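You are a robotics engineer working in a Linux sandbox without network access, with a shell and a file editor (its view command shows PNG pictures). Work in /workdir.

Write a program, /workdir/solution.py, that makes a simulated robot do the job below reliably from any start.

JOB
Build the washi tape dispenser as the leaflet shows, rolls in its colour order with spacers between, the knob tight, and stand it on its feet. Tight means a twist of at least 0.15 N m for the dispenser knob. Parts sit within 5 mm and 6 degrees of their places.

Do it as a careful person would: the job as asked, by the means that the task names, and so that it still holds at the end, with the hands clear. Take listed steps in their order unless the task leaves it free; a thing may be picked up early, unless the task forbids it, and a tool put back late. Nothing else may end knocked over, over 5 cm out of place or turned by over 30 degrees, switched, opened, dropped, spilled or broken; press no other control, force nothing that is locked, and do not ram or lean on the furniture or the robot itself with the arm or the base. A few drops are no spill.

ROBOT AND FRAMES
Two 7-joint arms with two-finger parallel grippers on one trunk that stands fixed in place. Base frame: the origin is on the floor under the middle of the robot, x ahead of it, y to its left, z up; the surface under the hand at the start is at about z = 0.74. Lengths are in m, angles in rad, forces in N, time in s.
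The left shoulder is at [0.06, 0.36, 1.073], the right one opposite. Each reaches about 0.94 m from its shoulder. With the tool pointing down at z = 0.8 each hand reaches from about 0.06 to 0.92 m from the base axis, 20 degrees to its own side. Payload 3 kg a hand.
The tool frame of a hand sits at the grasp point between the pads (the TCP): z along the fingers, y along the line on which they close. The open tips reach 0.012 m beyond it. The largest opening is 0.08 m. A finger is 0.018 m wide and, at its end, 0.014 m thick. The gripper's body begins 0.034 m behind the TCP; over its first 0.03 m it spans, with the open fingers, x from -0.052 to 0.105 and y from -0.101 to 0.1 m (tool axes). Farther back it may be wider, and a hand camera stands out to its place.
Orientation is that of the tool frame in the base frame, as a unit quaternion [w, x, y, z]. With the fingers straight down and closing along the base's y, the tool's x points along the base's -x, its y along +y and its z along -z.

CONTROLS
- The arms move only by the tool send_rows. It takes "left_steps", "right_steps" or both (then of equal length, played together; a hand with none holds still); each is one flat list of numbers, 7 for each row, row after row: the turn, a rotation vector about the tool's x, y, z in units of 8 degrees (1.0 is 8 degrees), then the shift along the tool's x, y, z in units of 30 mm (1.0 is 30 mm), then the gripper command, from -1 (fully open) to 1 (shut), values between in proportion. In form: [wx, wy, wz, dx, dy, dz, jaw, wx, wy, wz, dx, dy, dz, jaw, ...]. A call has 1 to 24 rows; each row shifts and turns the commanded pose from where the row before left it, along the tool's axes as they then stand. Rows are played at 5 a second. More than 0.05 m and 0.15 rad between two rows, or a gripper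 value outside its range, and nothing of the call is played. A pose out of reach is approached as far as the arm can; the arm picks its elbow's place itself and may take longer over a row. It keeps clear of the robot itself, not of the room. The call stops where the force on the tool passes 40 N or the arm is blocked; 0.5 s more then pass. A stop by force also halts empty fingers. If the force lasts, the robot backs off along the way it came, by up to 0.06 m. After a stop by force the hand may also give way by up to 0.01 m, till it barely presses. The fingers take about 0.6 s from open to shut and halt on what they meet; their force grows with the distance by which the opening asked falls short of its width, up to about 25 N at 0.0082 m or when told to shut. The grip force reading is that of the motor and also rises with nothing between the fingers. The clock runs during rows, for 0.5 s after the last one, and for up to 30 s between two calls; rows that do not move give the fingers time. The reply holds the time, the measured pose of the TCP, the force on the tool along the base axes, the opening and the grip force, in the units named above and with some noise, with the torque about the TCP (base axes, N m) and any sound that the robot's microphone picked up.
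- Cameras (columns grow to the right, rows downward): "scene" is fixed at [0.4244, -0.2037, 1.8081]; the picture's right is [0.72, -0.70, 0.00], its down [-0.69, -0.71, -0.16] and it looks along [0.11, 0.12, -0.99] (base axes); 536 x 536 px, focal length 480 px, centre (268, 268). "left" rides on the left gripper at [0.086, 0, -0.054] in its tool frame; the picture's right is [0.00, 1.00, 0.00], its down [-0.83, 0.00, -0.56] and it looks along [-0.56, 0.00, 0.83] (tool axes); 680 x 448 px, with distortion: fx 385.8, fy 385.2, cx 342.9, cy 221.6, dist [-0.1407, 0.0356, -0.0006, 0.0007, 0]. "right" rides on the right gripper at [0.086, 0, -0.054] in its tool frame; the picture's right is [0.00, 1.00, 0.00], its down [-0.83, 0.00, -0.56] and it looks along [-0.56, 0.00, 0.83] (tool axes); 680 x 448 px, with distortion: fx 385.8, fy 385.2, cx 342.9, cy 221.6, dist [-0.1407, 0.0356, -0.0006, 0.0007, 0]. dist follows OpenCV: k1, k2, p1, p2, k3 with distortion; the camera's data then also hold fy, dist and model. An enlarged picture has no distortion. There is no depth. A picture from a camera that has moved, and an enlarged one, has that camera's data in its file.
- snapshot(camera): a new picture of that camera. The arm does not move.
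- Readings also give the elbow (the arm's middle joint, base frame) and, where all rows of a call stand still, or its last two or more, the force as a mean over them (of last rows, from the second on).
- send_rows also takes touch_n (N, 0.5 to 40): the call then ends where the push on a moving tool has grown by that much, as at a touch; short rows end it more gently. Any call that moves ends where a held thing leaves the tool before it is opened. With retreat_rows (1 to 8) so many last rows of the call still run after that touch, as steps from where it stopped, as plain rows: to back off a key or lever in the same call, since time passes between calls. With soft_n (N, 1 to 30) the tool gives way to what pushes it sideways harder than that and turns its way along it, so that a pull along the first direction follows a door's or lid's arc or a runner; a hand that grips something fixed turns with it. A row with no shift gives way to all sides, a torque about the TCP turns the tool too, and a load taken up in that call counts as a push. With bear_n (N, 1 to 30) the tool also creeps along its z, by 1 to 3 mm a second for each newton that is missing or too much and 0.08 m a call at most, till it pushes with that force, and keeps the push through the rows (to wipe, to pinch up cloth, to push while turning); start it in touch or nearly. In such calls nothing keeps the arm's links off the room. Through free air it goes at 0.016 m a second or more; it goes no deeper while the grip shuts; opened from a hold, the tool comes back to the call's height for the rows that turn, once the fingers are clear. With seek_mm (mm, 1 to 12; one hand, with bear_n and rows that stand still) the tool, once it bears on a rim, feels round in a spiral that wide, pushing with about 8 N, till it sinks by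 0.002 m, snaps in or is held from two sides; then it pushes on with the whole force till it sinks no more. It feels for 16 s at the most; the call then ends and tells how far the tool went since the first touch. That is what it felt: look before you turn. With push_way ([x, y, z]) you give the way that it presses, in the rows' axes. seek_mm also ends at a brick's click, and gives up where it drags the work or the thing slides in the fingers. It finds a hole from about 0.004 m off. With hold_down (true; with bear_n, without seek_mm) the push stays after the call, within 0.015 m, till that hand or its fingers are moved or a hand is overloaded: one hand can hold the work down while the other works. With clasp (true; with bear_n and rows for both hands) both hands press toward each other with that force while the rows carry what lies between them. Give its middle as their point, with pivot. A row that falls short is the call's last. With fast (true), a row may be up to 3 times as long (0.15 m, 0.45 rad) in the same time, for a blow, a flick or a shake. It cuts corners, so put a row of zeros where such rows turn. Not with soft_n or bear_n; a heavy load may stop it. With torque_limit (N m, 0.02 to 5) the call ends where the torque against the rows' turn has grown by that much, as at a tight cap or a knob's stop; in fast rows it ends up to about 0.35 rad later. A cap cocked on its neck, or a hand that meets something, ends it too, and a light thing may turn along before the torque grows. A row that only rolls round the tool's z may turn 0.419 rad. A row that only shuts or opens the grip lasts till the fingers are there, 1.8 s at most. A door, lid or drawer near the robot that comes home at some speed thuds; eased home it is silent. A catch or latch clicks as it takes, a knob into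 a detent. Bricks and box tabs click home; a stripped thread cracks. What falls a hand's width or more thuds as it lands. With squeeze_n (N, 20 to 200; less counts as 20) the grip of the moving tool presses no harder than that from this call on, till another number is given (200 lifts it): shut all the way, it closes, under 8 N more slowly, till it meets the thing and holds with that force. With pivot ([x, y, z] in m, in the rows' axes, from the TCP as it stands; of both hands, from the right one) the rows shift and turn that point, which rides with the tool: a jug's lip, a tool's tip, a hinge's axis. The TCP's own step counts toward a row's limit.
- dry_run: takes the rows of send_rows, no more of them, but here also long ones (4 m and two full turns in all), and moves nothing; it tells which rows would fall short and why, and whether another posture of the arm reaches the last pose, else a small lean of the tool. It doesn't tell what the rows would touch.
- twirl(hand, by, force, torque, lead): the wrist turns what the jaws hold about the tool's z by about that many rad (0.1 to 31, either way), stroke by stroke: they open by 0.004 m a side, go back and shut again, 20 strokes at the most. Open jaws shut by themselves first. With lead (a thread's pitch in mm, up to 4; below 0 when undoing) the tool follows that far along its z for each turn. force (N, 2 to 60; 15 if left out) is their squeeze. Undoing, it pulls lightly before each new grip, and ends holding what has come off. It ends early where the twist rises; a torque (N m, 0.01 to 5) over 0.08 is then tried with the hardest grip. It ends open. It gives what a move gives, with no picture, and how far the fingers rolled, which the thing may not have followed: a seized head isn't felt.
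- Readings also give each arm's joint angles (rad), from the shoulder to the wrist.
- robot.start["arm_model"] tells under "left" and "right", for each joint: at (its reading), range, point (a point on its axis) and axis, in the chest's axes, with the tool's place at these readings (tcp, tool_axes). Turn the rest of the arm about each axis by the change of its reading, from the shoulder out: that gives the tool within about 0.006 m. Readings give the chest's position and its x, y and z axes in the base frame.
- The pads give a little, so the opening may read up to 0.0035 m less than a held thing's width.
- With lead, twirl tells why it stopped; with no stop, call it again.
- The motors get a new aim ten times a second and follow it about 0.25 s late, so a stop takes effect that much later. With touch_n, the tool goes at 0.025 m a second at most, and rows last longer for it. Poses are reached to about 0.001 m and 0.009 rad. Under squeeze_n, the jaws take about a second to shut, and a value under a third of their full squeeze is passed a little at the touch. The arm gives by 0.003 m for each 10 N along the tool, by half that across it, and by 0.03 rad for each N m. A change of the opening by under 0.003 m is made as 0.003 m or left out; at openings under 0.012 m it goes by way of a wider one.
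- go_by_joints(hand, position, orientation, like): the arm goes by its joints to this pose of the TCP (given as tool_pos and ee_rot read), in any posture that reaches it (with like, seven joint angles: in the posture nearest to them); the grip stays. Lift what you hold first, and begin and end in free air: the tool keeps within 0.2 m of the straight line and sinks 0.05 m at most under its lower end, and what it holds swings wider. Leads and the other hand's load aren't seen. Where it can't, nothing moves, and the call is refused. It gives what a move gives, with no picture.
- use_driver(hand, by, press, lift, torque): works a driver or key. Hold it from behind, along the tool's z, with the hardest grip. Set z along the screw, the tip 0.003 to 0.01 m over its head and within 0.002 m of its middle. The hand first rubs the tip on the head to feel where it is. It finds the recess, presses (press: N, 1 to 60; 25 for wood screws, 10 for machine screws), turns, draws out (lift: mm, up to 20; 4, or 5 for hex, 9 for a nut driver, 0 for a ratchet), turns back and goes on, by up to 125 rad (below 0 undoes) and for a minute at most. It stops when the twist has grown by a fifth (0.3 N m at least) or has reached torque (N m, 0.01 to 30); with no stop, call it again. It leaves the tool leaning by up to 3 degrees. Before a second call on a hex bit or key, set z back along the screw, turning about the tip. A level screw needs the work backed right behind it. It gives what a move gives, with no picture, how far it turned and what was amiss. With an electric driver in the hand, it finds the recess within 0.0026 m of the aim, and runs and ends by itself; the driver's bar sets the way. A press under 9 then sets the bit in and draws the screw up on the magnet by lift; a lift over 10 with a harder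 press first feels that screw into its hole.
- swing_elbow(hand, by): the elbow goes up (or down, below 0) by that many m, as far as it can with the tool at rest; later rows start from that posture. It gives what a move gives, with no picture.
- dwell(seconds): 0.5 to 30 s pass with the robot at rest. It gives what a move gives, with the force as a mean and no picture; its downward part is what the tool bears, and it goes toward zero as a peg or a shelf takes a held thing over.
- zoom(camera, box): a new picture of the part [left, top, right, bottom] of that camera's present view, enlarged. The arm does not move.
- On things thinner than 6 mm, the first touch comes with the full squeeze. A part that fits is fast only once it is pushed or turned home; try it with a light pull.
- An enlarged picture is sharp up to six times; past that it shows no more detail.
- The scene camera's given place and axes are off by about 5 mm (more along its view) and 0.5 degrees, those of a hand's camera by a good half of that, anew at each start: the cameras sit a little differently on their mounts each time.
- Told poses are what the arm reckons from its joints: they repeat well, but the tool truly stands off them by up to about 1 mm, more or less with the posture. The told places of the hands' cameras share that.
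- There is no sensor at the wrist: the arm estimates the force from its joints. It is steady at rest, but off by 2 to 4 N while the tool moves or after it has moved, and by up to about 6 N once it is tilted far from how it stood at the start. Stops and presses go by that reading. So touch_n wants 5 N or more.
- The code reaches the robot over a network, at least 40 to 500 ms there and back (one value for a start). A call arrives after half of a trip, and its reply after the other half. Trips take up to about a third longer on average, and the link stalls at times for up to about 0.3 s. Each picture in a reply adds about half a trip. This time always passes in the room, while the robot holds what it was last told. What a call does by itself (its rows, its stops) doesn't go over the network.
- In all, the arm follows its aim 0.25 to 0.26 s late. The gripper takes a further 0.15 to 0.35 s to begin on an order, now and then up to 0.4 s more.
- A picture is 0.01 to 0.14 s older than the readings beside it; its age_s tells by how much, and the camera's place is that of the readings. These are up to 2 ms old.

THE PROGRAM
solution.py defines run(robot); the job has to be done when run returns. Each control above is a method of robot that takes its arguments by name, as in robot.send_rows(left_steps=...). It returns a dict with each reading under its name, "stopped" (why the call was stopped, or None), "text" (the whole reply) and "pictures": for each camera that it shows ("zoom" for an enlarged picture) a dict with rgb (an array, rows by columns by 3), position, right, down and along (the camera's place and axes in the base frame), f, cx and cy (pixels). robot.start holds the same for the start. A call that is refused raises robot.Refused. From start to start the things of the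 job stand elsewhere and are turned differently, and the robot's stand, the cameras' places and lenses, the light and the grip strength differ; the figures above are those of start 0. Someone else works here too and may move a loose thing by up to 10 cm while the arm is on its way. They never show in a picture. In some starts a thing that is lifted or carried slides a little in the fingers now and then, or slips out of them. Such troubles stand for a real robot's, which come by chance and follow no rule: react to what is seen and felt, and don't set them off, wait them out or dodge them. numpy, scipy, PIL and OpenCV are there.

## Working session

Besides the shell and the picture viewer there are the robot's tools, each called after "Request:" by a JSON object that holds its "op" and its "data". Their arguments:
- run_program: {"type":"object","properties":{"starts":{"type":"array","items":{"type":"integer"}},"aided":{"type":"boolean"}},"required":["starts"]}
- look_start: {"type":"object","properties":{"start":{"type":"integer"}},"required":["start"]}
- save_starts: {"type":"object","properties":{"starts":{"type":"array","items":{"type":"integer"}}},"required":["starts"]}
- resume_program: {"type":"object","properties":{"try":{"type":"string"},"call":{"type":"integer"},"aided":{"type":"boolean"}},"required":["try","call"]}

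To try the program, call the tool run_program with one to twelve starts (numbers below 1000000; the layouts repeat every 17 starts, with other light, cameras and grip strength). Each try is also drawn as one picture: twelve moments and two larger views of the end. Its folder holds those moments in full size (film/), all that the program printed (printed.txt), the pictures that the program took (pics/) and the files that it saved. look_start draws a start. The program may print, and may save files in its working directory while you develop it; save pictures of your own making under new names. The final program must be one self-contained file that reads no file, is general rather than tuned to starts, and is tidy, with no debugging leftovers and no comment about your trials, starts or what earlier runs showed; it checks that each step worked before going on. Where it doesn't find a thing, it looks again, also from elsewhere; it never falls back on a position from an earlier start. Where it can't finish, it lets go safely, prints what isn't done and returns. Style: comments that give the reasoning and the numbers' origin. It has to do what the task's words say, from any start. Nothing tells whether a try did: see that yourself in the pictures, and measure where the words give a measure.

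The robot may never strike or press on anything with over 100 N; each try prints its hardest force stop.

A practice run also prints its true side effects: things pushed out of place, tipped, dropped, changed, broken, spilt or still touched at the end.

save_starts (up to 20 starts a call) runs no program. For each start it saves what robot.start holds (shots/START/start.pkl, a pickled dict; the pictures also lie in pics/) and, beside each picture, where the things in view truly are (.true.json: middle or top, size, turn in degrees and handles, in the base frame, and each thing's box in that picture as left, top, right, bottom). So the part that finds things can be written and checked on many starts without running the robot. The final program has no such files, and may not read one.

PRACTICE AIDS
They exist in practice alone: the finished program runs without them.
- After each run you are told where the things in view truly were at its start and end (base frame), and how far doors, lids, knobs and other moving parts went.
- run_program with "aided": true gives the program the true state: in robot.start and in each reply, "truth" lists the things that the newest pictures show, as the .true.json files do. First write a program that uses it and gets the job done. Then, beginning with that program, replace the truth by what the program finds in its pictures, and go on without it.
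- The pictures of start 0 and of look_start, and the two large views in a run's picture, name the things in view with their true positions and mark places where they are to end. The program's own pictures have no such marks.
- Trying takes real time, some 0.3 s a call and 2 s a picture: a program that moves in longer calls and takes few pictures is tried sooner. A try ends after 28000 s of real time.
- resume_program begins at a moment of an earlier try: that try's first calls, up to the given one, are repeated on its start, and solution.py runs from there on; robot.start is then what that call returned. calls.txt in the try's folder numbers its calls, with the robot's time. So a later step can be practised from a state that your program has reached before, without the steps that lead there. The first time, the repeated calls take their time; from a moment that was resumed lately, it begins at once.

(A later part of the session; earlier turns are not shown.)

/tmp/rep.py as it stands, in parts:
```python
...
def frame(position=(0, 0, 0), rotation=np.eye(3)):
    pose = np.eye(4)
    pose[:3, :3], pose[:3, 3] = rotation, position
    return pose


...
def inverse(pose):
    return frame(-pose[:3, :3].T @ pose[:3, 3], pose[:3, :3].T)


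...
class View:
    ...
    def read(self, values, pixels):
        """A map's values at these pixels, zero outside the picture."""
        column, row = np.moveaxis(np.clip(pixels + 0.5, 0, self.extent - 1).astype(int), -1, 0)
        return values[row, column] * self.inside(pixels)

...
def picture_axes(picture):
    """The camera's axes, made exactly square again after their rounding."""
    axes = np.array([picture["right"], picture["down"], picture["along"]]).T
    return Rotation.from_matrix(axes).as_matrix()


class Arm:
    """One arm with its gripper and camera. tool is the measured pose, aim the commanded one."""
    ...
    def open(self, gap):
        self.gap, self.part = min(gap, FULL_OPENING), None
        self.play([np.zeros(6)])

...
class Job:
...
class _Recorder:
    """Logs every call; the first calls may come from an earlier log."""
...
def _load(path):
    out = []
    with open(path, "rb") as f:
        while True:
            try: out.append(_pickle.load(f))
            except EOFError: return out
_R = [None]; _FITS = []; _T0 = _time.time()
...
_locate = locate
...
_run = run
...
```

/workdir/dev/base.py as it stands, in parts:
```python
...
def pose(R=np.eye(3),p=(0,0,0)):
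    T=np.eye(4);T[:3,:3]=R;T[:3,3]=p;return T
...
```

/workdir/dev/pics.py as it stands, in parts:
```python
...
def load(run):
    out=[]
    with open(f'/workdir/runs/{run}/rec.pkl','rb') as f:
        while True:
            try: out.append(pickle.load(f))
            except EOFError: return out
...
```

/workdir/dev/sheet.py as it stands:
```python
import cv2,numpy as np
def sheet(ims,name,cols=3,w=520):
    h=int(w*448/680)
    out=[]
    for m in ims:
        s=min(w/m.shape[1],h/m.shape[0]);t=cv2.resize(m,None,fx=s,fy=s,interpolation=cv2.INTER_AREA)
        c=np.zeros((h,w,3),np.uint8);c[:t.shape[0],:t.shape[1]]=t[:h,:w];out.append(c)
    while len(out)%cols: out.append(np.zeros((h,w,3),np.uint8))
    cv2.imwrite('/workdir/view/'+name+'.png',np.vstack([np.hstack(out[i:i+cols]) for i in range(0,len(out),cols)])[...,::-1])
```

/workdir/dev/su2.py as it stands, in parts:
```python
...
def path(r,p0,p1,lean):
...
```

```bash
cd /workdir && cat src/c_vision.py
```

```text
# ------------------------------------------------------------------------------------ vision

GOOD_FIT = 0.65  # the right place has 0.8 to 1 of an outline on edges, a wrong one about half


class View:
    """One picture, with the poses of tool and camera. blockers are what stands in its way,
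    as pairs of solids and their pose."""

    def __init__(self, picture, tool, mount, gains, blockers):
        self.picture, self.tool, self.blockers = picture, tool, list(blockers)
        self.camera = tool @ mount
        self.eye = self.camera[:3, 3]
        image = cv2.GaussianBlur((picture["rgb"] * gains).astype(np.float32), (0, 0), 0.8)
        self.extent = np.array(image.shape[1::-1])
        self.hsv = cv2.cvtColor(image, cv2.COLOR_RGB2HSV)
        # Shadows change brightness alone, so for edges it counts less than colour.
        self.image = image - 0.6 * image.mean(2, keepdims=True)
        self.maps = {}

    def pixels(self, points):
        return project(self.picture, self.camera, points)

    def pixel_size(self, point):
        return np.linalg.norm(point - self.eye) / self.picture["f"]

    def inside(self, pixels):
        return ((pixels > 2) & (pixels < self.extent - 3)).all(-1)

    def shows(self, points):
        shown = self.inside(self.pixels(points))
        for solids, pose in self.blockers:
            back = inverse(pose)
            shown &= ~hidden(apply(back, points), apply(back, self.eye), solids, MM)
        return shown

    def read(self, values, pixels):
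        """A map's values at these pixels, zero outside the picture."""
        column, row = np.moveaxis(np.clip(pixels + 0.5, 0, self.extent - 1).astype(int), -1, 0)
        return values[row, column] * self.inside(pixels)

    def colour(self, name):
        if name not in self.maps:
            hue, width, least, most = COLOURS[name]
            h, s, v = np.moveaxis(self.hsv, -1, 0)
            self.maps[name] = ((abs((h - hue + 180) % 360 - 180) <= width) & (s >= least)
                               & (s <= most) & (v > (90 if name == "white" else 20)))
        return self.maps[name]

    def orientation(self, blur):
        """Edge directions as complex numbers of twice the angle, near 1 in size on any clear
        edge, so that neither the light nor the background's colour decides a match."""
        if blur not in self.maps:
            slope = slopes(self.image, blur)
            self.maps[blur] = (slope ** 2).sum(-1) / ((abs(slope) ** 2).sum(-1) + 150)
        return self.maps[blur]

    def border(self, colour, blur):
        """The direction in which a colour ends, as complex numbers."""
        if (colour, blur) not in self.maps:
            self.maps[colour, blur] = -slopes(self.colour(colour).astype(np.float32), blur)
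        return self.maps[colour, blur]

    def outline(self, shape, pose, sure=False):
        """The shape's edge points that are in sight, their outward normals in the picture as
        complex numbers, and the share of the whole outline that they make up."""
        points, *vectors = shape.edges(pose, self.eye, sure)
        keep = self.shows(points)
        points = points[keep]
        along, outward = ((self.pixels(points + 0.1 * MM * vector[keep]) - self.pixels(points))
                          @ [1, 1j] for vector in vectors)
        normals = 1j * along / (abs(along) + 1e-12)
        normals *= np.where((outward * normals.conj()).real < 0, -1, 1)
        return points, normals, keep.sum() / max(len(keep), 1)

    def colour_share(self, shape, pose, shifts=np.zeros((1, 1, 3))):
        hits = [self.read(self.colour(colour), self.pixels(points[self.shows(points)] + shifts))
                for colour, points in shape.paint(pose, self.eye)]
        hits = np.hstack(hits) if hits else np.zeros((len(shifts), 0))
        return hits.mean(1) if hits.shape[1] > 3 else np.ones(len(shifts))

    def scores(self, shape, pose, shifts, step):
        """How well edges and colour match for each shift of the pose, at a grain of step m."""
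        points, normals, seen = self.outline(shape, pose)
        if seen < 0.25 or not len(shifts):
            return np.zeros(len(shifts))
        blur = max(1, round(0.45 * step / self.pixel_size(points.mean(0))))
        pixels = self.pixels(points + shifts[:, None])
        match = self.read(self.orientation(blur), pixels) * normals.conj() ** 2
        if shape.colour:
            match += self.read(self.border(shape.colour, blur), pixels) * normals.conj()
        # Rare directions weigh more, so that a rod's short ends count as much as its sides.
        weights = 1 / ((normals[:, None] * normals.conj()).real ** 2).sum(1)
        return (match.real @ weights / weights.sum() * min(1, seen + 0.3)
                + 0.4 * self.colour_share(shape, pose, shifts[:, None]))

    def nearest_edges(self, points, normals, window):
        """Offsets (pixels) along the normals to the strongest edges, and which ones are clear."""
        steps = np.arange(-window - 1, window + 1.01, 0.5)
        profile = 0
        for aside in (-1.5j, 0, 1.5j):
            line = (self.pixels(points) @ [1, 1j])[:, None] + (steps + aside) * normals[:, None]
            profile = profile + cv2.remap(self.image, np.float32(line.real), np.float32(line.imag),
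                                          cv2.INTER_CUBIC) / 3
        slope = np.linalg.norm(profile[:, 2:] - profile[:, :-2], axis=2)
        best = slope[:, 1:-1].argmax(1) + 1
        before, peak, after = (slope[np.arange(len(best)), best + k] for k in (-1, 0, 1))
        between = 0.5 * (before - after) / np.minimum(before - 2 * peak + after, -1e-6)
        clear = (peak > 2) & (peak >= before) & (peak >= after)
        return steps[best + 1] + 0.5 * np.clip(between, -1, 1), clear

    def quality(self, shape, pose):
        """Share of the visible outline that lies on edges; zero unless the colour is right."""
        points, normals, seen = self.outline(shape, pose, sure=True)
        if seen < 0.35 or len(points) < 12 or self.colour_share(shape, pose)[0] < 0.5:
            return 0.0
        # With this blur an edge counts up to about 0.7 mm away, the rings' play on the axle.
        blur = max(1, round(0.3 * MM / self.pixel_size(points.mean(0))))
        found = self.read(self.orientation(blur), self.pixels(points)) * normals.conj() ** 2
        matched = found.real > np.maximum(0.7 * abs(found), 0.1)
        # Long straight edges match even where the thing has slid along them, so the direction
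        # that fits worst counts for half.
        weights = (normals * np.exp(1j * np.arange(12) * 15 * DEG)[:, None]).real ** 2
        worst = ((weights @ matched + 1.5 * matched.mean()) / (weights.sum(1) + 2)).min()
        return (matched.mean() + worst) / 2

    def colour_fit(self, shape, pose):
        """Share of the visible outline at which the shape's colour ends, to within 2 mm."""
        points, normals, _ = self.outline(shape, pose, sure=True)
        step = np.column_stack([normals.real, normals.imag]) * 2 * MM / self.pixel_size(pose[:3, 3])
        inner, outer = (self.read(self.colour(shape.colour), self.pixels(points) + side * step)
                        for side in (-1, 1))
        return np.sum(inner > outer) / max(len(points), 40)


def slopes(image, blur):
    """Gradients as complex numbers, scaled so that a step reads as its height."""
    image = cv2.GaussianBlur(image, (0, 0), blur)
    return (cv2.Sobel(image, -1, 1, 0) + 1j * cv2.Sobel(image, -1, 0, 1)) * (2.5 * blur / 8)


def project(lens, camera, points):
    local = (np.asarray(points) - camera[:3, 3]) @ camera[:3, :3]
    depth = np.maximum(local[..., 2], 1e-3)
    # The distortion formula folds back far outside the picture.
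    x, y = np.clip(local[..., 0] / depth, -1.5, 1.5), np.clip(local[..., 1] / depth, -1.5, 1.5)
    if "dist" in lens:
        k1, k2, p1, p2, k3 = lens["dist"]
        r2 = x * x + y * y
        radial = 1 + r2 * (k1 + r2 * (k2 + r2 * k3))
        x, y = (x * radial + 2 * p1 * x * y + p2 * (r2 + 2 * x * x),
                y * radial + 2 * p2 * x * y + p1 * (r2 + 2 * y * y))
    return np.stack([lens["f"] * x + lens["cx"], lens.get("fy", lens["f"]) * y + lens["cy"]], -1)


def lattice(reach, step):
    """All points of a grid with this step, out to reach on each axis."""
    counts = 2 * np.ceil(np.divide(reach, step)).astype(int) + 1
    axes = [np.linspace(-end, end, count) for end, count in zip(reach, counts)]
    return np.array(list(itertools.product(*axes)))


def strides(shape, pose, basis, step):
    """The shifts and turns about the basis frame that move the shape by about one step."""
    points = apply(inverse(basis) @ pose, shape.cloud) ** 2
    levers = np.sqrt((points.sum(1, keepdims=True) - points).max(0))
    return np.r_[step, step, step, 1.3 * step / levers]


def search(view, shape, pose, basis, reach, step):
    """The best pose on a grid of shifts and turns about the basis frame."""
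    shifts = lattice(reach[:3], step) @ basis[:3, :3].T
    best, best_score = pose, -np.inf
    for turn in lattice(reach[3:], strides(shape, pose, basis, step)[3:]):
        trial = turned(pose, basis[:3, 3], basis[:3, :3] @ turn)
        # The small cost of a turn settles ties in favour of the expected pose.
        scores = view.scores(shape, trial, shifts, step) - 0.002 * np.linalg.norm(turn)
        if scores.max() > best_score:
            best, best_score = frame(shifts[scores.argmax()]) @ trial, scores.max()
    return best


def refine(view, shape, pose, expected, basis, spread):
    """Least squares on sub-pixel edges near a pose. spread tells for each shift and turn about
    the basis frame how far the thing may plausibly be from the expected pose; zero holds it."""
    free = np.flatnonzero(spread)
    spread = np.asarray(spread)[free]

    def moved(units):
        six = np.zeros(6)
        six[free] = units * spread
        return basis @ nudge(six) @ inverse(basis)

    units = offset(basis, pose @ inverse(expected) @ basis)[free] / spread
    for window in (1.2 * MM, 0.8 * MM, 0.55 * MM):
        points, normals, _ = view.outline(shape, moved(units) @ expected)
        if len(points) < 12:
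            break
        size = view.pixel_size(points.mean(0))
        offsets, clear = view.nearest_edges(points, normals, max(2.0, window / size))
        resting = apply(inverse(moved(units)), points)
        flow = [view.pixels(apply(moved(units + 0.01 * e), resting)) - view.pixels(points)
                for e in np.eye(len(free))]
        rates = (np.array(flow) @ [1, 1j] * normals.conj()).real.T[clear] * size / 0.01
        gaps, change = offsets[clear] * size, np.zeros(len(free))
        # Errors of neighbouring points go together: an outline is worth about 20 independent
        # points, each good to 0.15 mm. Beyond twice its spread, the expectation loses weight.
        worth = 20 / max(len(gaps), 20) / (0.15 * MM) ** 2
        trust = np.eye(len(free)) / (1 + units @ units / 4)
        for _ in range(6):
            weights = worth / (1 + ((gaps - rates @ change) / (0.3 * window)) ** 2)
            change = np.linalg.solve(rates.T * weights @ rates + trust,
                                     rates.T * weights @ gaps - trust @ units)
        units += change
    return moved(units) @ expected


def locate(view, shape, expected, reaches, spread, basis=None):
    """Fits a shape where it is expected and, coarse to fine, within each of the reaches until
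    one fit is beyond doubt. Returns the best pose and the quality of its fit.

    reaches and spread refer to the basis frame, by default the base axes at the shape's middle.
    """
    basis = frame(apply(expected, shape.middle)) if basis is None else basis
    finest = max(MM, 1.5 * view.pixel_size(apply(expected, shape.middle)))

    def judged(pose, bonus):
        pose = refine(view, shape, pose, expected, basis, spread)
        quality = view.quality(shape, pose)
        score = view.scores(shape, pose, np.zeros((1, 3)), finest)[0]
        return quality + score + bonus, quality, pose

    fits = [judged(expected, 0.05)]
    for reach in reaches:
        pose = search(view, shape, expected, basis, reach, 3 * finest)
        near = np.minimum(reach, strides(shape, expected, basis, 3 * finest))
        for _ in range(2):
            centre = frame(apply(pose @ inverse(expected), basis[:3, 3]), basis[:3, :3])
            pose = search(view, shape, pose, centre, near, finest)
        fits.append(judged(pose, 0))
        _, quality, pose = max(fits, key=lambda fit: fit[0])
        if quality > GOOD_FIT + 0.15:
            break
    return pose, quality


def locate_resting(view, shape, pose, reach=10 * MM, turn=8 * DEG, rise=0.4 * MM):
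    """Fits a thing that stands level, at about the given height."""
    if shape.round and abs(pose[2, 2]) > 0.9:
        turn = 0
    reaches = [[reach, reach, 0, 0, 0, angle] for angle in sorted({min(turn, 25 * DEG), turn})]
    return locate(view, shape, pose, reaches, [5 * MM, 5 * MM, rise, 0, 0, min(turn, 5 * DEG)])


def peaks(shifts, scores, count):
    """The indices of the best scores whose shifts lie at least 20 mm apart."""
    left, found = np.argsort(-scores, kind="stable"), []
    while len(left) and len(found) < count:
        found.append(left[0])
        left = left[np.linalg.norm(shifts[left] - shifts[left[0]], axis=1) > 20 * MM]
    return found


def find(view, shape, pose, radius, count=4):
    """All good fits of a resting thing within a radius of the pose, turned any way, best first."""
    step, cell = 3 * MM, 45 * MM
    middle = apply(pose, shape.middle)
    shifts = lattice([radius, radius, 0], step)
    shifts = shifts[view.inside(view.pixels(middle + shifts))]
    scores = np.zeros(len(shifts))
    if shape.core is not None:
        core = apply(pose, shape.core) if abs(pose[2, 2]) > 0.9 else middle[None]
        scores = view.read(view.colour(shape.colour), view.pixels(core + shifts[:, None])).mean(1)
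        shifts, scores = shifts[scores > 0.6], scores[scores > 0.6]
    if abs(pose[2, 2]) > 0.9 and shape.coaxial:
        # Round solids look the same however they are turned, but not from wherever they are seen.
        rounds = Shape(shape.coaxial, shape.covers)
        cells = np.round(shifts / cell) * cell
        for centre in np.unique(cells, axis=0):
            here = (cells == centre).all(1)
            scores[here] = view.scores(rounds, frame(centre) @ pose, shifts[here] - centre, step)
    fits = []
    for index in peaks(shifts, scores, count):
        fit, quality = locate_resting(view, shape, frame(shifts[index]) @ pose, 12 * MM, np.pi, 0)
        whole = view.inside(view.pixels(apply(fit, shape.cloud))).mean() > 0.9
        new = all(span(fit[:3, 3], other[:3, 3]) > 0.02 for other, _ in fits)
        if quality > GOOD_FIT and whole and new:
            fits.append((fit, quality))
    return sorted(fits, key=lambda fit: -fit[1])


def locate_tilted(view, shape, pose):
    """Fits a thing that may lean any way. Its distance only shows in its size, so is less exact."""
    angles = np.array([15, 15, 8 * (not shape.round)]) * DEG
    return locate(view, shape, pose, [np.r_[8 * MM, 8 * MM, 8 * MM, angles]],
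                  np.r_[8 * MM, 8 * MM, 8 * MM, angles / 2], pose @ frame(shape.middle))


def tumbles(shape, tilts, step):
    """Yields the orientations that have one of these tilts (deg), about a step apart."""
    stride = strides(shape, frame(), frame(shape.middle), step)[3:]
    yaws = [0] if shape.round else np.arange(0, 2 * np.pi, stride[2])
    for tilt in np.array(tilts) * DEG:
        count = 1 + int(2 * np.pi * np.sin(tilt) / stride[:2].min())
        for way, yaw in itertools.product(np.arange(count) * 2 * np.pi / count, yaws):
            yield rotation_by(level(way) * tilt) @ rotation_by(UP * yaw)


def fallen_poses(view, shape, centre, radius, tilts):
    """Rough poses, best first, for a thing whose lowest point is about as high as the centre."""
    step, size = 4 * MM, int(45 * MM / view.pixel_size(centre)) + 1
    coloured = cv2.blur(np.float32(view.colour(shape.colour)), (size, size)) > 0.08
    shifts = lattice([radius, radius, 0], step)
    best, poses = np.zeros(len(shifts)), np.zeros((len(shifts), 4, 4))
    for axes in tumbles(shape, tilts, step):
        middle = centre - UP * ((shape.cloud - shape.middle) @ axes[2]).min()
        pose, scores = frame(middle - axes @ shape.middle, axes), np.zeros(len(shifts))
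        likely = np.flatnonzero(view.read(coloured, view.pixels(middle + shifts)))
        likely = likely[view.colour_share(shape, pose, shifts[likely, None]) > 0.6]
        scores[likely] = view.scores(shape, pose, shifts[likely], step)
        poses[scores > best], best = pose, np.maximum(best, scores)
    return [frame(shifts[k]) @ poses[k] for k in peaks(shifts, best, 12) if best[k] > 0]


def find_tray(view, middle):
    """The pose of a tray, given the middle of the parts that lie on it, or None."""
    pose = upright([middle[0], middle[1], TABLE])
    pose = search(view, TRAY, pose, pose, [0.07, 0.07, 0, 0, 0, 45 * DEG], 7 * MM)
    pose = search(view, TRAY, pose, pose, [9 * MM, 9 * MM, 0, 0, 0, 3 * DEG], 3 * MM)
    # Of the score, 0.4 comes from having no colour to match.
    return pose if view.scores(TRAY, pose, np.zeros((1, 3)), 3 * MM)[0] > 0.7 else None
```

```bash
cd /workdir && cat dev/pics.py dev/held.py dev/replay.py dev/log.sh; cat start0/pics/000_left.json; python - <<'E'
import sys; sys.path.insert(0,'dev')
from pics import load
L=load('024_start112')
for i,(n,kw,r) in enumerate(L[:30]):
    if r['pictures']:
        for k,p in r['pictures'].items(): print(i,n,k,p['position'],p['right'],p['along'],p.get('age_s'), [kk for kk in r.keys()][:30] if i<5 else '')
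    else: print(i,n,r.get('left_tool_pos'),r.get('left_ee_rot'), r.get('clock'))
E
```

```text
"""dev: pics.py RUN a-b,c : sheet of recorded pictures"""
import sys,pickle,cv2,numpy as np
sys.path.insert(0,'/workdir/dev')
from sheet import sheet
def load(run):
    out=[]
    with open(f'/workdir/runs/{run}/rec.pkl','rb') as f:
        while True:
            try: out.append(pickle.load(f))
            except EOFError: return out
if __name__=='__main__':
    L=load(sys.argv[1]); rng=[tuple(map(int,w.split('-'))) for w in sys.argv[2].split(',')]
    ims=[]
    for n,(name,kw,r) in enumerate(L):
        if any(a[0]<=n<=a[-1] for a in rng):
            for k,p in r.get('pictures',{}).items():
                im=cv2.imdecode(p['rgb'],1); cv2.putText(im,f'{n} {k}',(5,22),0,.7,(0,0,0),4);cv2.putText(im,f'{n} {k}',(5,22),0,.7,(255,255,0),2); ims.append(im)
    print(len(ims)); sheet(ims[:12],'pics',3 if len(ims)>4 else 2,600 if len(ims)>4 else 680)
"""dev: held.py PREFIX... : in-hand offsets (mm) by part kind, and calibration residuals"""
import glob,re,sys,numpy as np
np.set_printoptions(precision=1,suppress=True,sign=' ',floatmode='fixed')
for run in [r for p in sys.argv[1:] for r in sorted(glob.glob(f'/workdir/runs/{p}*'))]:
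    name=None; out={}; cal=[]; low={}
    for l in open(run+'/log.txt'):
        m=re.search(r'plan_grasp (\w+) (\w+)?',l)
        if m: name='roll' if m.group(2)=='roll' else m.group(1)
        m=re.search(r'\] measure_held \[(.*?)\]',l)
        if m: out.setdefault(name,[]).append([float(x) for x in m.group(1).split()])
        m=re.search(r'calibrate \w+ n=\d+ res (\S+)',l)
        if m: cal.append(m.group(1))
        m=re.search(r'lower left (\S+)',l)
        if m and name in('rail','side','knob'): low.setdefault(name,[]).append(m.group(1))
    print(run[14:],*cal,*(f"{k[:4]}{np.median(out[k],0)}" for k in ('roll','rail','knob','spacer','side') if k in out),*(','.join(v) for v in low.values()))
"""dev: replays a recorded run offline with the solution that made it (or the current sources) and shows fits.
usage: replay.py RUN filter(comma list of caller names or call numbers a-b) [cur] """
import sys,glob,re,os,io,contextlib
run_name=sys.argv[1]; want=sys.argv[2].split(',') if len(sys.argv)>2 else []
cur='cur' in sys.argv[3:]
if cur: src=''.join(open(f).read() for f in sorted(glob.glob('/workdir/src/[a-z]_*.py')))
else: src=open(f'/workdir/runs/{run_name}/solution.py').read()
open('/tmp/rep.py','w').write(src)
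exec(compile(src,'/tmp/rep.py','exec'))
sys.path.insert(0,'/workdir/dev')
from sheet import sheet
lib=open('/workdir/dev/lib.py').read(); exec(lib[lib.index('def overlay'):])
log=_load(f'/workdir/runs/{run_name}/rec.pkl')
_R[0]=_Recorder(None,log,10**6)
buf=io.StringIO()
try:
    with contextlib.redirect_stdout(sys.stdout if 'v' in sys.argv[3:] else buf): _run(_R[0])
except SystemExit as e: print(e)
rng=[tuple(map(int,w.split('-'))) for w in want if w[0].isdigit()]; names=[w for w in want if not w[0].isdigit()]
ims=[]
for n,caller,view,shape,fit,bl in _FITS:
    if names and caller not in names: continue
    if rng and not any(r[0]<=n<=r[-1] for r in rng): continue
    view.blockers=bl
    im=crop(view,shape,fit); cv2.putText(im,f'{n} {caller}',(5,im.shape[0]-8),0,.6,(0,0,0),4);cv2.putText(im,f'{n} {caller}',(5,im.shape[0]-8),0,.6,(255,255,0),1); ims.append(im)
print(len(ims),'fits')
if ims: sheet(ims[:12],'rep',3 if len(ims)>4 else 2,600)
#!/bin/bash
# log.sh RUN from to : dev log between two call numbers
awk -v a=$2 -v b=$3 '/^\[/{split(substr($1,2),x," ");n=x[1]+0} n>=a && n<=b' /workdir/runs/$1/log.txt | sed 's/ w=[0-9]*//; s/dispenser //' | cut -c1-${4:-170}
{"position": [0.5683, 0.2443, 1.1711], "right": [-0.0002, 1.0, 0.0013], "down": [0.827, -0.0006, 0.5622], "along": [0.5622, 0.0012, -0.827], "f": 385.8, "cx": 342.9, "cy": 221.6, "fy": 385.2, "dist": [-0.1407, 0.0356, -0.0006, 0.0007, 0], "model": "radial", "age_s": 0.03}0 start scene [ 0.7673 -0.761   1.545 ] [0.985  0.1727 0.    ] [-0.1238  0.7062 -0.6971] 0.046 ['stopped', 'text', 'clock', 'left_tool_pos', 'left_ee_rot', 'left_ft_force', 'left_moment', 'left_opening', 'left_finger_force', 'left_joint angles', 'left_elbow', 'right_tool_pos', 'right_ee_rot', 'right_ft_force', 'right_moment', 'right_opening', 'right_finger_force',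 'right_joint angles', 'right_elbow', 'chest position', 'chest axes', 'truth', 'pictures', 'arm_model']
0 start right [ 0.4669 -0.1573  1.1764] [ 0.0016  1.     -0.0014] [ 0.5622 -0.0021 -0.8271] 0.05 ['stopped', 'text', 'clock', 'left_tool_pos', 'left_ee_rot', 'left_ft_force', 'left_moment', 'left_opening', 'left_finger_force', 'left_joint angles', 'left_elbow', 'right_tool_pos', 'right_ee_rot', 'right_ft_force', 'right_moment', 'right_opening', 'right_finger_force', 'right_joint angles', 'right_elbow', 'chest position', 'chest axes', 'truth', 'pictures', 'arm_model']
0 start left [0.4876 0.3204 1.1325] [-0.      1.     -0.0019] [ 0.5633 -0.0016 -0.8263] 0.02 ['stopped', 'text', 'clock', 'left_tool_pos', 'left_ee_rot', 'left_ft_force', 'left_moment', 'left_opening', 'left_finger_force', 'left_joint angles', 'left_elbow', 'right_tool_pos', 'right_ee_rot', 'right_ft_force', 'right_moment', 'right_opening', 'right_finger_force', 'right_joint angles', 'right_elbow', 'chest position', 'chest axes', 'truth', 'pictures', 'arm_model']
1 send_rows [0.5741, 0.3208, 1.0779] [0.001, 0.0, 1.0, 0.0] 4.5
2 send_rows [0.6264, 0.2545, 1.0206] [0.0, -0.001, 1.0, 0.001] 6.0
3 snapshot left [0.5401 0.2547 1.0742] [ 2.0e-04  1.0e+00 -1.7e-03] [ 0.5632 -0.0015 -0.8263] 0.037 ['stopped', 'text', 'taken', 'truth', 'pictures']
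4 send_rows [0.6868, 0.1758, 0.9437] [0.0, -0.581, 0.814, 0.0] 9.7
5 snapshot left [0.6589 0.0942 0.9991] [-0.9446  0.3282 -0.0024] [ 0.1861  0.5295 -0.8277] 0.047 
6 send_rows [0.6406, 0.1742, 0.931] [-0.011, -0.047, 0.981, 0.19] 13.5
7 snapshot left [0.5568 0.1451 0.9824] [-0.0887  0.9245  0.3707] [ 0.5277  0.3592 -0.7698] 0.037 
8 send_rows [0.6709, 0.3534, 0.9314] [-0.039, 0.209, 0.959, -0.187] 17.0
9 snapshot left [0.6003 0.4079 0.9816] [ 0.3845  0.843  -0.3762] [ 0.3852 -0.5169 -0.7644] 0.05 
10 send_rows [0.7158, 0.335, 0.9444] [-0.002, 0.704, 0.71, 0.002] 20.7
11 snapshot left [0.7145 0.4211 0.9994] [ 9.999e-01  1.180e-02 -5.000e-04] [ 0.0063 -0.5602 -0.8284] 0.05 
12 send_rows [0.6863, 0.2566, 0.8465] [0.0, -0.003, 1.0, -0.001] 25.5
13 snapshot left [0.6002 0.2559 0.9009] [-0.004   1.     -0.0051] [ 0.5618 -0.0019 -0.8273] 0.021 
14 send_rows [0.6326, 0.2514, 1.0145] [0.001, -0.003, 1.0, -0.001] 29.7
15 snapshot left [0.5465 0.2506 1.0692] [-0.0043  1.     -0.0057] [ 0.5621 -0.0024 -0.827 ] 0.05 
16 send_rows [0.6683, 0.3465, 0.9497] [-0.002, 0.011, 1.0, -0.002] 32.8
17 send_rows [0.6684, 0.3466, 0.9497] [-0.002, 0.011, 1.0, -0.002] 34.7
18 snapshot right [ 0.5071 -0.2593  1.0829] [ 0.002   1.     -0.0011] [ 0.5664 -0.002  -0.8242] 0.029 
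19 send_rows [0.6682, 0.3467, 0.9498] [-0.002, 0.011, 1.0, -0.001] 38.9
20 snapshot right [ 0.6798 -0.4269  1.0015] [-0.9999  0.013   0.0032] [ 0.0046  0.5608 -0.8279] 0.024 
21 send_rows [0.6683, 0.3467, 0.9498] [-0.002, 0.011, 1.0, -0.002] 42.7
22 snapshot right [ 0.5668 -0.4128  0.9836] [-0.3768  0.8474  0.374 ] [ 0.3853  0.5106 -0.7687] 0.041 
23 send_rows [0.6691, 0.3466, 0.9498] [-0.002, 0.011, 1.0, -0.002] 46.4
24 snapshot right [ 0.5239 -0.151   0.9829] [ 0.0933  0.9199 -0.3809] [ 0.5314 -0.3695 -0.7623] 0.048 
25 send_rows [0.6687, 0.3466, 0.9495] [-0.002, 0.011, 1.0, -0.002] 50.1
26 snapshot right [ 0.6275 -0.102   1.0012] [ 0.9445  0.3285 -0.0014] [ 0.1829 -0.5296 -0.8283] 0.038 
27 send_rows [0.6687, 0.3467, 0.9495] [-0.002, 0.011, 1.0, -0.001] 54.2
28 snapshot right [ 0.5742 -0.276   0.9015] [-0.0013  1.      0.0011] [ 0.564   0.0017 -0.8259] 0.05 
29 send_rows [0.6688, 0.3465, 0.9492] [-0.002, 0.011, 1.0, -0.002] 58.1
```

```bash
cd /workdir && grep -h "calibrate" runs/023_start*/log.txt runs/024_start*/log.txt; ls runs | tail -20; du -sh runs; df -h /workdir | tail -1; nproc
```

```text
[13 t=23 w=54] calibrate left n=34 res 0.125 mount [ 85.33   0.34 -53.48] [ -0.1   4.1 -10.6]
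[28 t=47 w=102] calibrate right n=29 res 0.073 mount [ 85.68  -0.74 -50.64] [1.1 2.3 2. ]
[13 t=25 w=54] calibrate left n=34 res 0.144 mount [ 90.9    3.51 -57.58] [-2.8  0.5 -4.2]
[28 t=50 w=117] calibrate right n=29 res 0.121 mount [ 86.16   1.56 -50.65] [2.2 1.6 2.3]
[13 t=21 w=51] calibrate left n=34 res 0.081 mount [ 84.     0.17 -53.67] [1.8 3.  0.7]
[28 t=44 w=102] calibrate right n=29 res 0.057 mount [ 82.95  -1.64 -50.12] [-4.9 -2.5 -0.8]
[16 t=28 w=61] calibrate left n=34 res 0.105 mount [ 86.91  -0.91 -52.28] [-1.3  5.7  4.1]
[31 t=54 w=109] calibrate right n=29 res 0.140 mount [ 87.49  -0.06 -56.5 ] [-7.8  8.5  4.5]
[13 t=23 w=53] calibrate left n=34 res 0.091 mount [ 89.26   1.26 -58.23] [ 0.8 -0.4  5.5]
[28 t=48 w=110] calibrate right n=29 res 0.101 mount [ 86.07   1.57 -52.88] [-6.   0.2  5.9]
[13 t=22 w=51] calibrate left n=35 res 0.106 mount [ 84.82   1.89 -48.54] [ 0.7  4.1 -3.2]
[28 t=47 w=107] calibrate right n=29 res 0.147 mount [ 84.15  -0.57 -52.99] [ 2.6 -2.4  5.1]
[13 t=22 w=49] calibrate left n=34 res 0.065 mount [ 87.32   0.12 -58.77] [ 1.2 -2.6  6.2]
[28 t=44 w=102] calibrate right n=29 res 0.063 mount [ 86.64   0.8  -51.97] [2.8 2.1 0.4]
[13 t=21 w=48] calibrate left n=34 res 0.135 mount [ 83.27  -2.54 -56.69] [-0.8  5.5 -3.4]
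[28 t=44 w=101] calibrate right n=29 res 0.084 mount [ 84.55  -0.78 -52.35] [ 1.8  3.5 -6.7]
[13 t=22 w=51] calibrate left n=34 res 0.114 mount [ 86.5    2.13 -51.86] [-3.3  0.1  0.1]
[28 t=46 w=101] calibrate right n=29 res 0.101 mount [ 86.44  -0.6  -55.75] [-0.2 -0.6 -4.1]
[13 t=22 w=51] calibrate left n=34 res 0.140 mount [ 88.39   2.41 -54.01] [-3.1  1.7  0.7]
[28 t=46 w=110] calibrate right n=29 res 0.064 mount [ 88.58   2.17 -54.81] [ 2.6 -2.2  1.9]
[13 t=20 w=55] calibrate left n=34 res 0.079 mount [ 84.4    0.97 -50.13] [-2.3  0.5 -4.6]
[28 t=43 w=102] calibrate right n=29 res 0.089 mount [ 82.79  -1.1  -52.63] [ 2.   1.3 -1.3]
[13 t=26 w=55] calibrate left n=34 res 0.121 mount [ 90.44   0.09 -57.45] [-1.6  8.  -5. ]
[28 t=55 w=115] calibrate right n=29 res 0.123 mount [ 85.82  -0.27 -52.13] [-0.3 -0.3 -2.6]
[13 t=22 w=49] calibrate left n=34 res 0.148 mount [ 83.68   0.97 -52.76] [2.6 0.6 1.6]
[28 t=46 w=102] calibrate right n=29 res 0.080 mount [ 86.06  -0.29 -51.1 ] [1.6 0.8 4.3]
[16 t=27 w=66] calibrate left n=34 res 0.087 mount [ 86.12  -1.15 -53.27] [2.5 6.  2.3]
[31 t=53 w=122] calibrate right n=29 res 0.078 mount [ 87.11   0.9  -55.58] [-8.4  4.8 -0.4]
[13 t=21 w=45] calibrate left n=34 res 0.064 mount [ 88.04  -0.07 -59.29] [ 0.1 -2.6  4.1]
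[28 t=43 w=96] calibrate right n=29 res 0.074 mount [ 86.66   0.78 -52.03] [2.8 1.8 0.3]
[13 t=21 w=48] calibrate left n=34 res 0.151 mount [ 83.48  -3.43 -56.96] [-0.3  8.  -2.1]
[28 t=44 w=96] calibrate right n=29 res 0.105 mount [ 86.43  -0.1  -53.83] [-0.7  1.4 -3. ]
[13 t=22 w=49] calibrate left n=34 res 0.088 mount [ 89.11   1.82 -55.  ] [-2.9  3.9 -4.8]
[28 t=45 w=100] calibrate right n=29 res 0.058 mount [ 88.92   1.63 -55.81] [ 2.7 -0.5  1.5]
[13 t=26 w=54] calibrate left n=34 res 0.156 mount [ 92.17  -0.49 -60.76] [ 0.5  8.7 -2.2]
[28 t=54 w=114] calibrate right n=29 res 0.153 mount [ 85.19  -1.47 -51.56] [-1.3  2.7 -3.2]
022_start3
022_start6
023_start101
023_start102
023_start103
023_start104
023_start105
023_start106
023_start107
023_start108
023_start109
023_start110
023_start111
023_start112
024_start101
024_start104
024_start107
024_start108
024_start110
024_start112
5.0G	runs
/dev/vda        252G  6.7G   75G   9% /
2
```

```bash
cd /workdir && mkdir -p cal && cat > dev/caldump.py <<'E'
"""dev: caldump.py RUN : replays a run and dumps calibration sightings and all fits (camera frame) to cal/RUN.pkl"""
import sys,io,contextlib,pickle,os
run_name=sys.argv[1]
src=open(f'/workdir/runs/{run_name}/solution.py').read()
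exec(compile(src,'/tmp/rep.py','exec'))
os.chdir('/tmp')
log=_load(f'/workdir/runs/{run_name}/rec.pkl')
_R[0]=_Recorder(None,log,10**6)
OUT={'cal':{}, 'fits':[], 'takes':[]}; PIC={}; KEEP=[]
_v=Arm.view
def view(s,picture):
    v=_v(s,picture); v.side=s.side; v.n=_R[0].n
    v.told=frame(picture['position'],picture_axes(picture))@inverse(s.told_mount)
    PIC[id(v.tool)]=(v.told,v.n); KEEP.append(v.tool); return v
Arm.view=view
_c=Arm.calibrate
def cal(s,sightings,middles):
    r=_c(s,sightings,middles)
    OUT['cal'][s.side]=dict(told_mount=s.told_mount,mount=s.mount,middles=middles,sightings=[(i,t,seen,*PIC[id(t)]) for i,t,seen in sightings])
    return r
Arm.calibrate=cal
_t=Job.take
def take(s,arm,part,grasp):
    _t(s,arm,part,grasp); OUT['takes'].append(dict(n=_R[0].n,name=part.name,side=arm.side,tool=arm.tool.copy(),pose=part.pose.copy(),middle=part.shape.middle,lost=part.lost_at is not None,truth=_R[0].truth))
Job.take=take
_l2=locate
def locate(view,shape,pose,*a,**k):
    fit,q=_locate(view,shape,pose,*a,**k)
    caller=sys._getframe(1); caller=caller.f_back if caller.f_code.co_name=='locate_resting' else caller
    if caller.f_code.co_name not in('find','calibrate'):
        OUT['fits'].append(dict(n=_R[0].n,caller=caller.f_code.co_name,side=view.side,told=view.told,tool=view.tool,cam=inverse(view.camera)@fit,middle=shape.middle,q=q,zoom='dist' not in view.picture,truth=_R[0].truth))
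    return fit,q
try:
    with contextlib.redirect_stdout(io.StringIO()): _run(_R[0])
except SystemExit as e: print(e)
pickle.dump(OUT,open(f'/workdir/cal/{run_name}.pkl','wb')); print(run_name,len(OUT['fits']),len(OUT['takes']))
E
time python dev/caldump.py 024_start112
```

```text
024_start112 77 14
real	0m23.623s
user	0m23.478s
sys	0m0.296s
```

```bash
cd /workdir && grep -n "plan_grasp knob" runs/024_start112/log.txt | head -2; awk '/plan_grasp knob/{f=1} f' runs/024_start112/log.txt | sed 's/ w=[0-9]*//; s/dispenser //' | cut -c1-170 | head -90
```

```text
166:[230 t=455 w=977] plan_grasp knob [832.3 205.1 744. ] yaw 0.0 tilt 0.0 left gap 0.0460 turn 0 (0, 0, 0) clear [18.3708 17.4535]
[230 t=455] plan_grasp knob [832.3 205.1 744. ] yaw 0.0 tilt 0.0 left gap 0.0460 turn 0 (0, 0, 0) clear [18.3708 17.4535]
      fit look_again q=0.97 c=1.00 moved [ 0.2 -0.5  0. ]
[235 t=466] close left True 0.0293 F 1.8
      fit measure_held q=0.96 c=1.00 moved [-3.6  0.7  3.2]
[237 t=470] measure_held [ 3.8 -1.2 -3.4] axis [-1.5 -0.1] true knob d=[-2.3  0.4  3.1] yaw -113.0 tilt 0
      fit see_axle q=0.89 c=0.93 moved [-2.2  1.3  2.4]
[237 t=470] see_axle True [675.8  -6.  740. ] yaw -1.7 tilt 0.0 true axle d=[-1.8  0.4  0. ] yaw -92.0 tilt 0
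      fit close_up q=0.92 c=1.00 moved [ 1.  -1.3  0.2]
[238 t=470] close_up [676.8  -7.2 740.2] yaw -1.7 tilt 0.0
      fit measure_held q=0.90 c=1.00 moved [0.1 0.  0.2]
[240 t=474] measure_held [ 3.7 -1.2 -3.5] axis [-1.7 -0.2] true knob d=[-1.7  0.1  2.9] yaw -112.0 tilt 0
[243 t=478] correct err [-0.01  0.31  0.68]
   ! 244 ["stopped in row 6 (left hand): the force on the tool changed by as much as was asked; the commanded pose now lies on the row's line, as far along as the tool go
[244 t=480] lower left 6.4 F 1.3
Trying again to fit the knob: the knob missed the stud.
      fit measure_held q=0.82 c=1.00 moved [-0.6  0.2  0.8]
[247 t=483] measure_held [ 4.3 -1.3 -4.3] axis [-10.2   0.4] true knob d=[-2.1 -0.   2.9] yaw -110.0 tilt 8
      fit see_axle q=0.88 c=0.93 moved [ 0.3 -0.2  2.1]
[247 t=483] see_axle True [676.1  -6.2 740. ] yaw -1.8 tilt 0.0 true axle d=[-1.4  0.2 -0. ] yaw -92.0 tilt 0
      fit close_up q=0.92 c=1.00 moved [ 1.4 -1.1  0.2]
[248 t=483] close_up [677.5  -7.2 740.2] yaw -1.8 tilt 0.0
      fit measure_held q=0.88 c=1.00 moved [ 0.4 -0.2 -0.1]
[250 t=487] measure_held [ 3.9 -1.2 -4.1] axis [-10.1   0.3] true knob d=[-1.9  0.4  2.5] yaw -111.0 tilt 0
[255 t=493] correct err [0.17 0.23 0.35]
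   ! 256 ["stopped in row 6 (left hand): the force on the tool changed by as much as was asked; the commanded pose now lies on the row's line, as far along as the tool go
[256 t=495] lower left 8.0 F 0.6
Trying again to fit the knob: the knob missed the stud.
      fit measure_held q=0.69 c=1.00 moved [-0.1  0.  -0. ]
[259 t=498] measure_held [ 4.  -1.2 -4.1] axis [-10.2   0.4] true knob d=[-3.  -0.3  2.4] yaw -111.0 tilt 0
      fit see_axle q=0.93 c=1.00 moved [-0.4  0.3  2.6]
[259 t=498] see_axle True [675.8  -5.9 740. ] yaw -1.7 tilt 0.0 true axle d=[-1.8  0.5 -0. ] yaw -92.0 tilt 0
      fit close_up q=0.97 c=1.00 moved [ 1.4 -1.4  0.4]
[260 t=498] close_up [677.2  -7.3 740.4] yaw -1.7 tilt 0.0
      fit measure_held q=0.85 c=1.00 moved [ 0.2 -0.1 -0. ]
[262 t=502] measure_held [ 3.8 -1.2 -4.1] axis [-10.1   0.4] true knob d=[-2.4  0.   3.4] yaw -110.0 tilt 0
[269 t=510] correct err [-0.53  0.02  0.19]
   ! 270 ["stopped in row 6 (left hand): the force on the tool changed by as much as was asked; the commanded pose now lies on the row's line, as far along as the tool go
[270 t=512] lower left 8.0 F -0.4
Trying again to fit the knob: the knob missed the stud.
      fit measure_held q=0.82 c=0.90 moved [-0.1  0.3 -2.1]
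[273 t=516] measure_held [ 4.4 -1.  -2.1] axis [36.1 -7. ] true knob d=[-2.5  0.5  0.5] yaw -110.0 tilt 0
      fit see_axle q=0.93 c=1.00 moved [ 0.1 -0.1  2.7]
[273 t=516] see_axle True [675.8  -6.  740. ] yaw -1.7 tilt 0.0 true axle d=[-1.7  0.4  0. ] yaw -92.0 tilt 0
      fit close_up q=0.97 c=1.00 moved [ 1.5 -1.5  0.4]
[274 t=516] close_up [677.3  -7.5 740.4] yaw -1.7 tilt 0.0
   ! 275 ['left hand out of reach, approached as far as the arm can: row 5 (row 5: the arm is stretched; short by 0.006 m and 0.122 rad)']
      fit measure_held q=0.58 c=0.88 moved [ 1.9 -0.9 -0. ]
   ! 277 ['left hand out of reach, approached as far as the arm can: row 3 (row 3: the arm is stretched; short by 0.033 m and 0.07 rad)']
Stopped: the arm was stopped on its way. Not done: fit the knob; tighten the knob; stand the on its feet.
   ! 278 ['left hand out of reach, approached as far as the arm can: row 1 (row 1: the arm is stretched; short by 0.03 m and 0.052 rad)']
end wall 19:56:31
```

```bash
cd /workdir && ls runs | grep -E '^02[34]_' | xargs -P 2 -n 1 python dev/caldump.py 2>&1 | tr '\n' ';'; python dev/replay.py 024_start112 237,240,247,250,259,262,273,276,238,248 | tail -2
```

```text
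023_start102 80 14;023_start101 80 14;023_start104 82 14;023_start103 85 14;023_start105 80 14;023_start106 86 14;023_start107 83 14;023_start108 80 14;023_start109 80 14;023_start110 80 14;023_start111 80 14;023_start112 86 14;024_start104 85 14;024_start101 91 15;024_start108 86 14;024_start107 78 14;024_start110 86 14;024_start112 77 14;14 fits
```

```bash
cd /workdir && cat dev/sheet.py; ls view | head -30
```

```text
import cv2,numpy as np
def sheet(ims,name,cols=3,w=520):
    h=int(w*448/680)
    out=[]
    for m in ims:
        s=min(w/m.shape[1],h/m.shape[0]);t=cv2.resize(m,None,fx=s,fy=s,interpolation=cv2.INTER_AREA)
        c=np.zeros((h,w,3),np.uint8);c[:t.shape[0],:t.shape[1]]=t[:h,:w];out.append(c)
    while len(out)%cols: out.append(np.zeros((h,w,3),np.uint8))
    cv2.imwrite('/workdir/view/'+name+'.png',np.vstack([np.hstack(out[i:i+cols]) for i in range(0,len(out),cols)])[...,::-1])
a.png
b.png
ends.png
pics.png
r1.png
rep.png
rep2.png
sc0.png
sc1.png
sc2.png
t1.png
t2.png
t3.png
```

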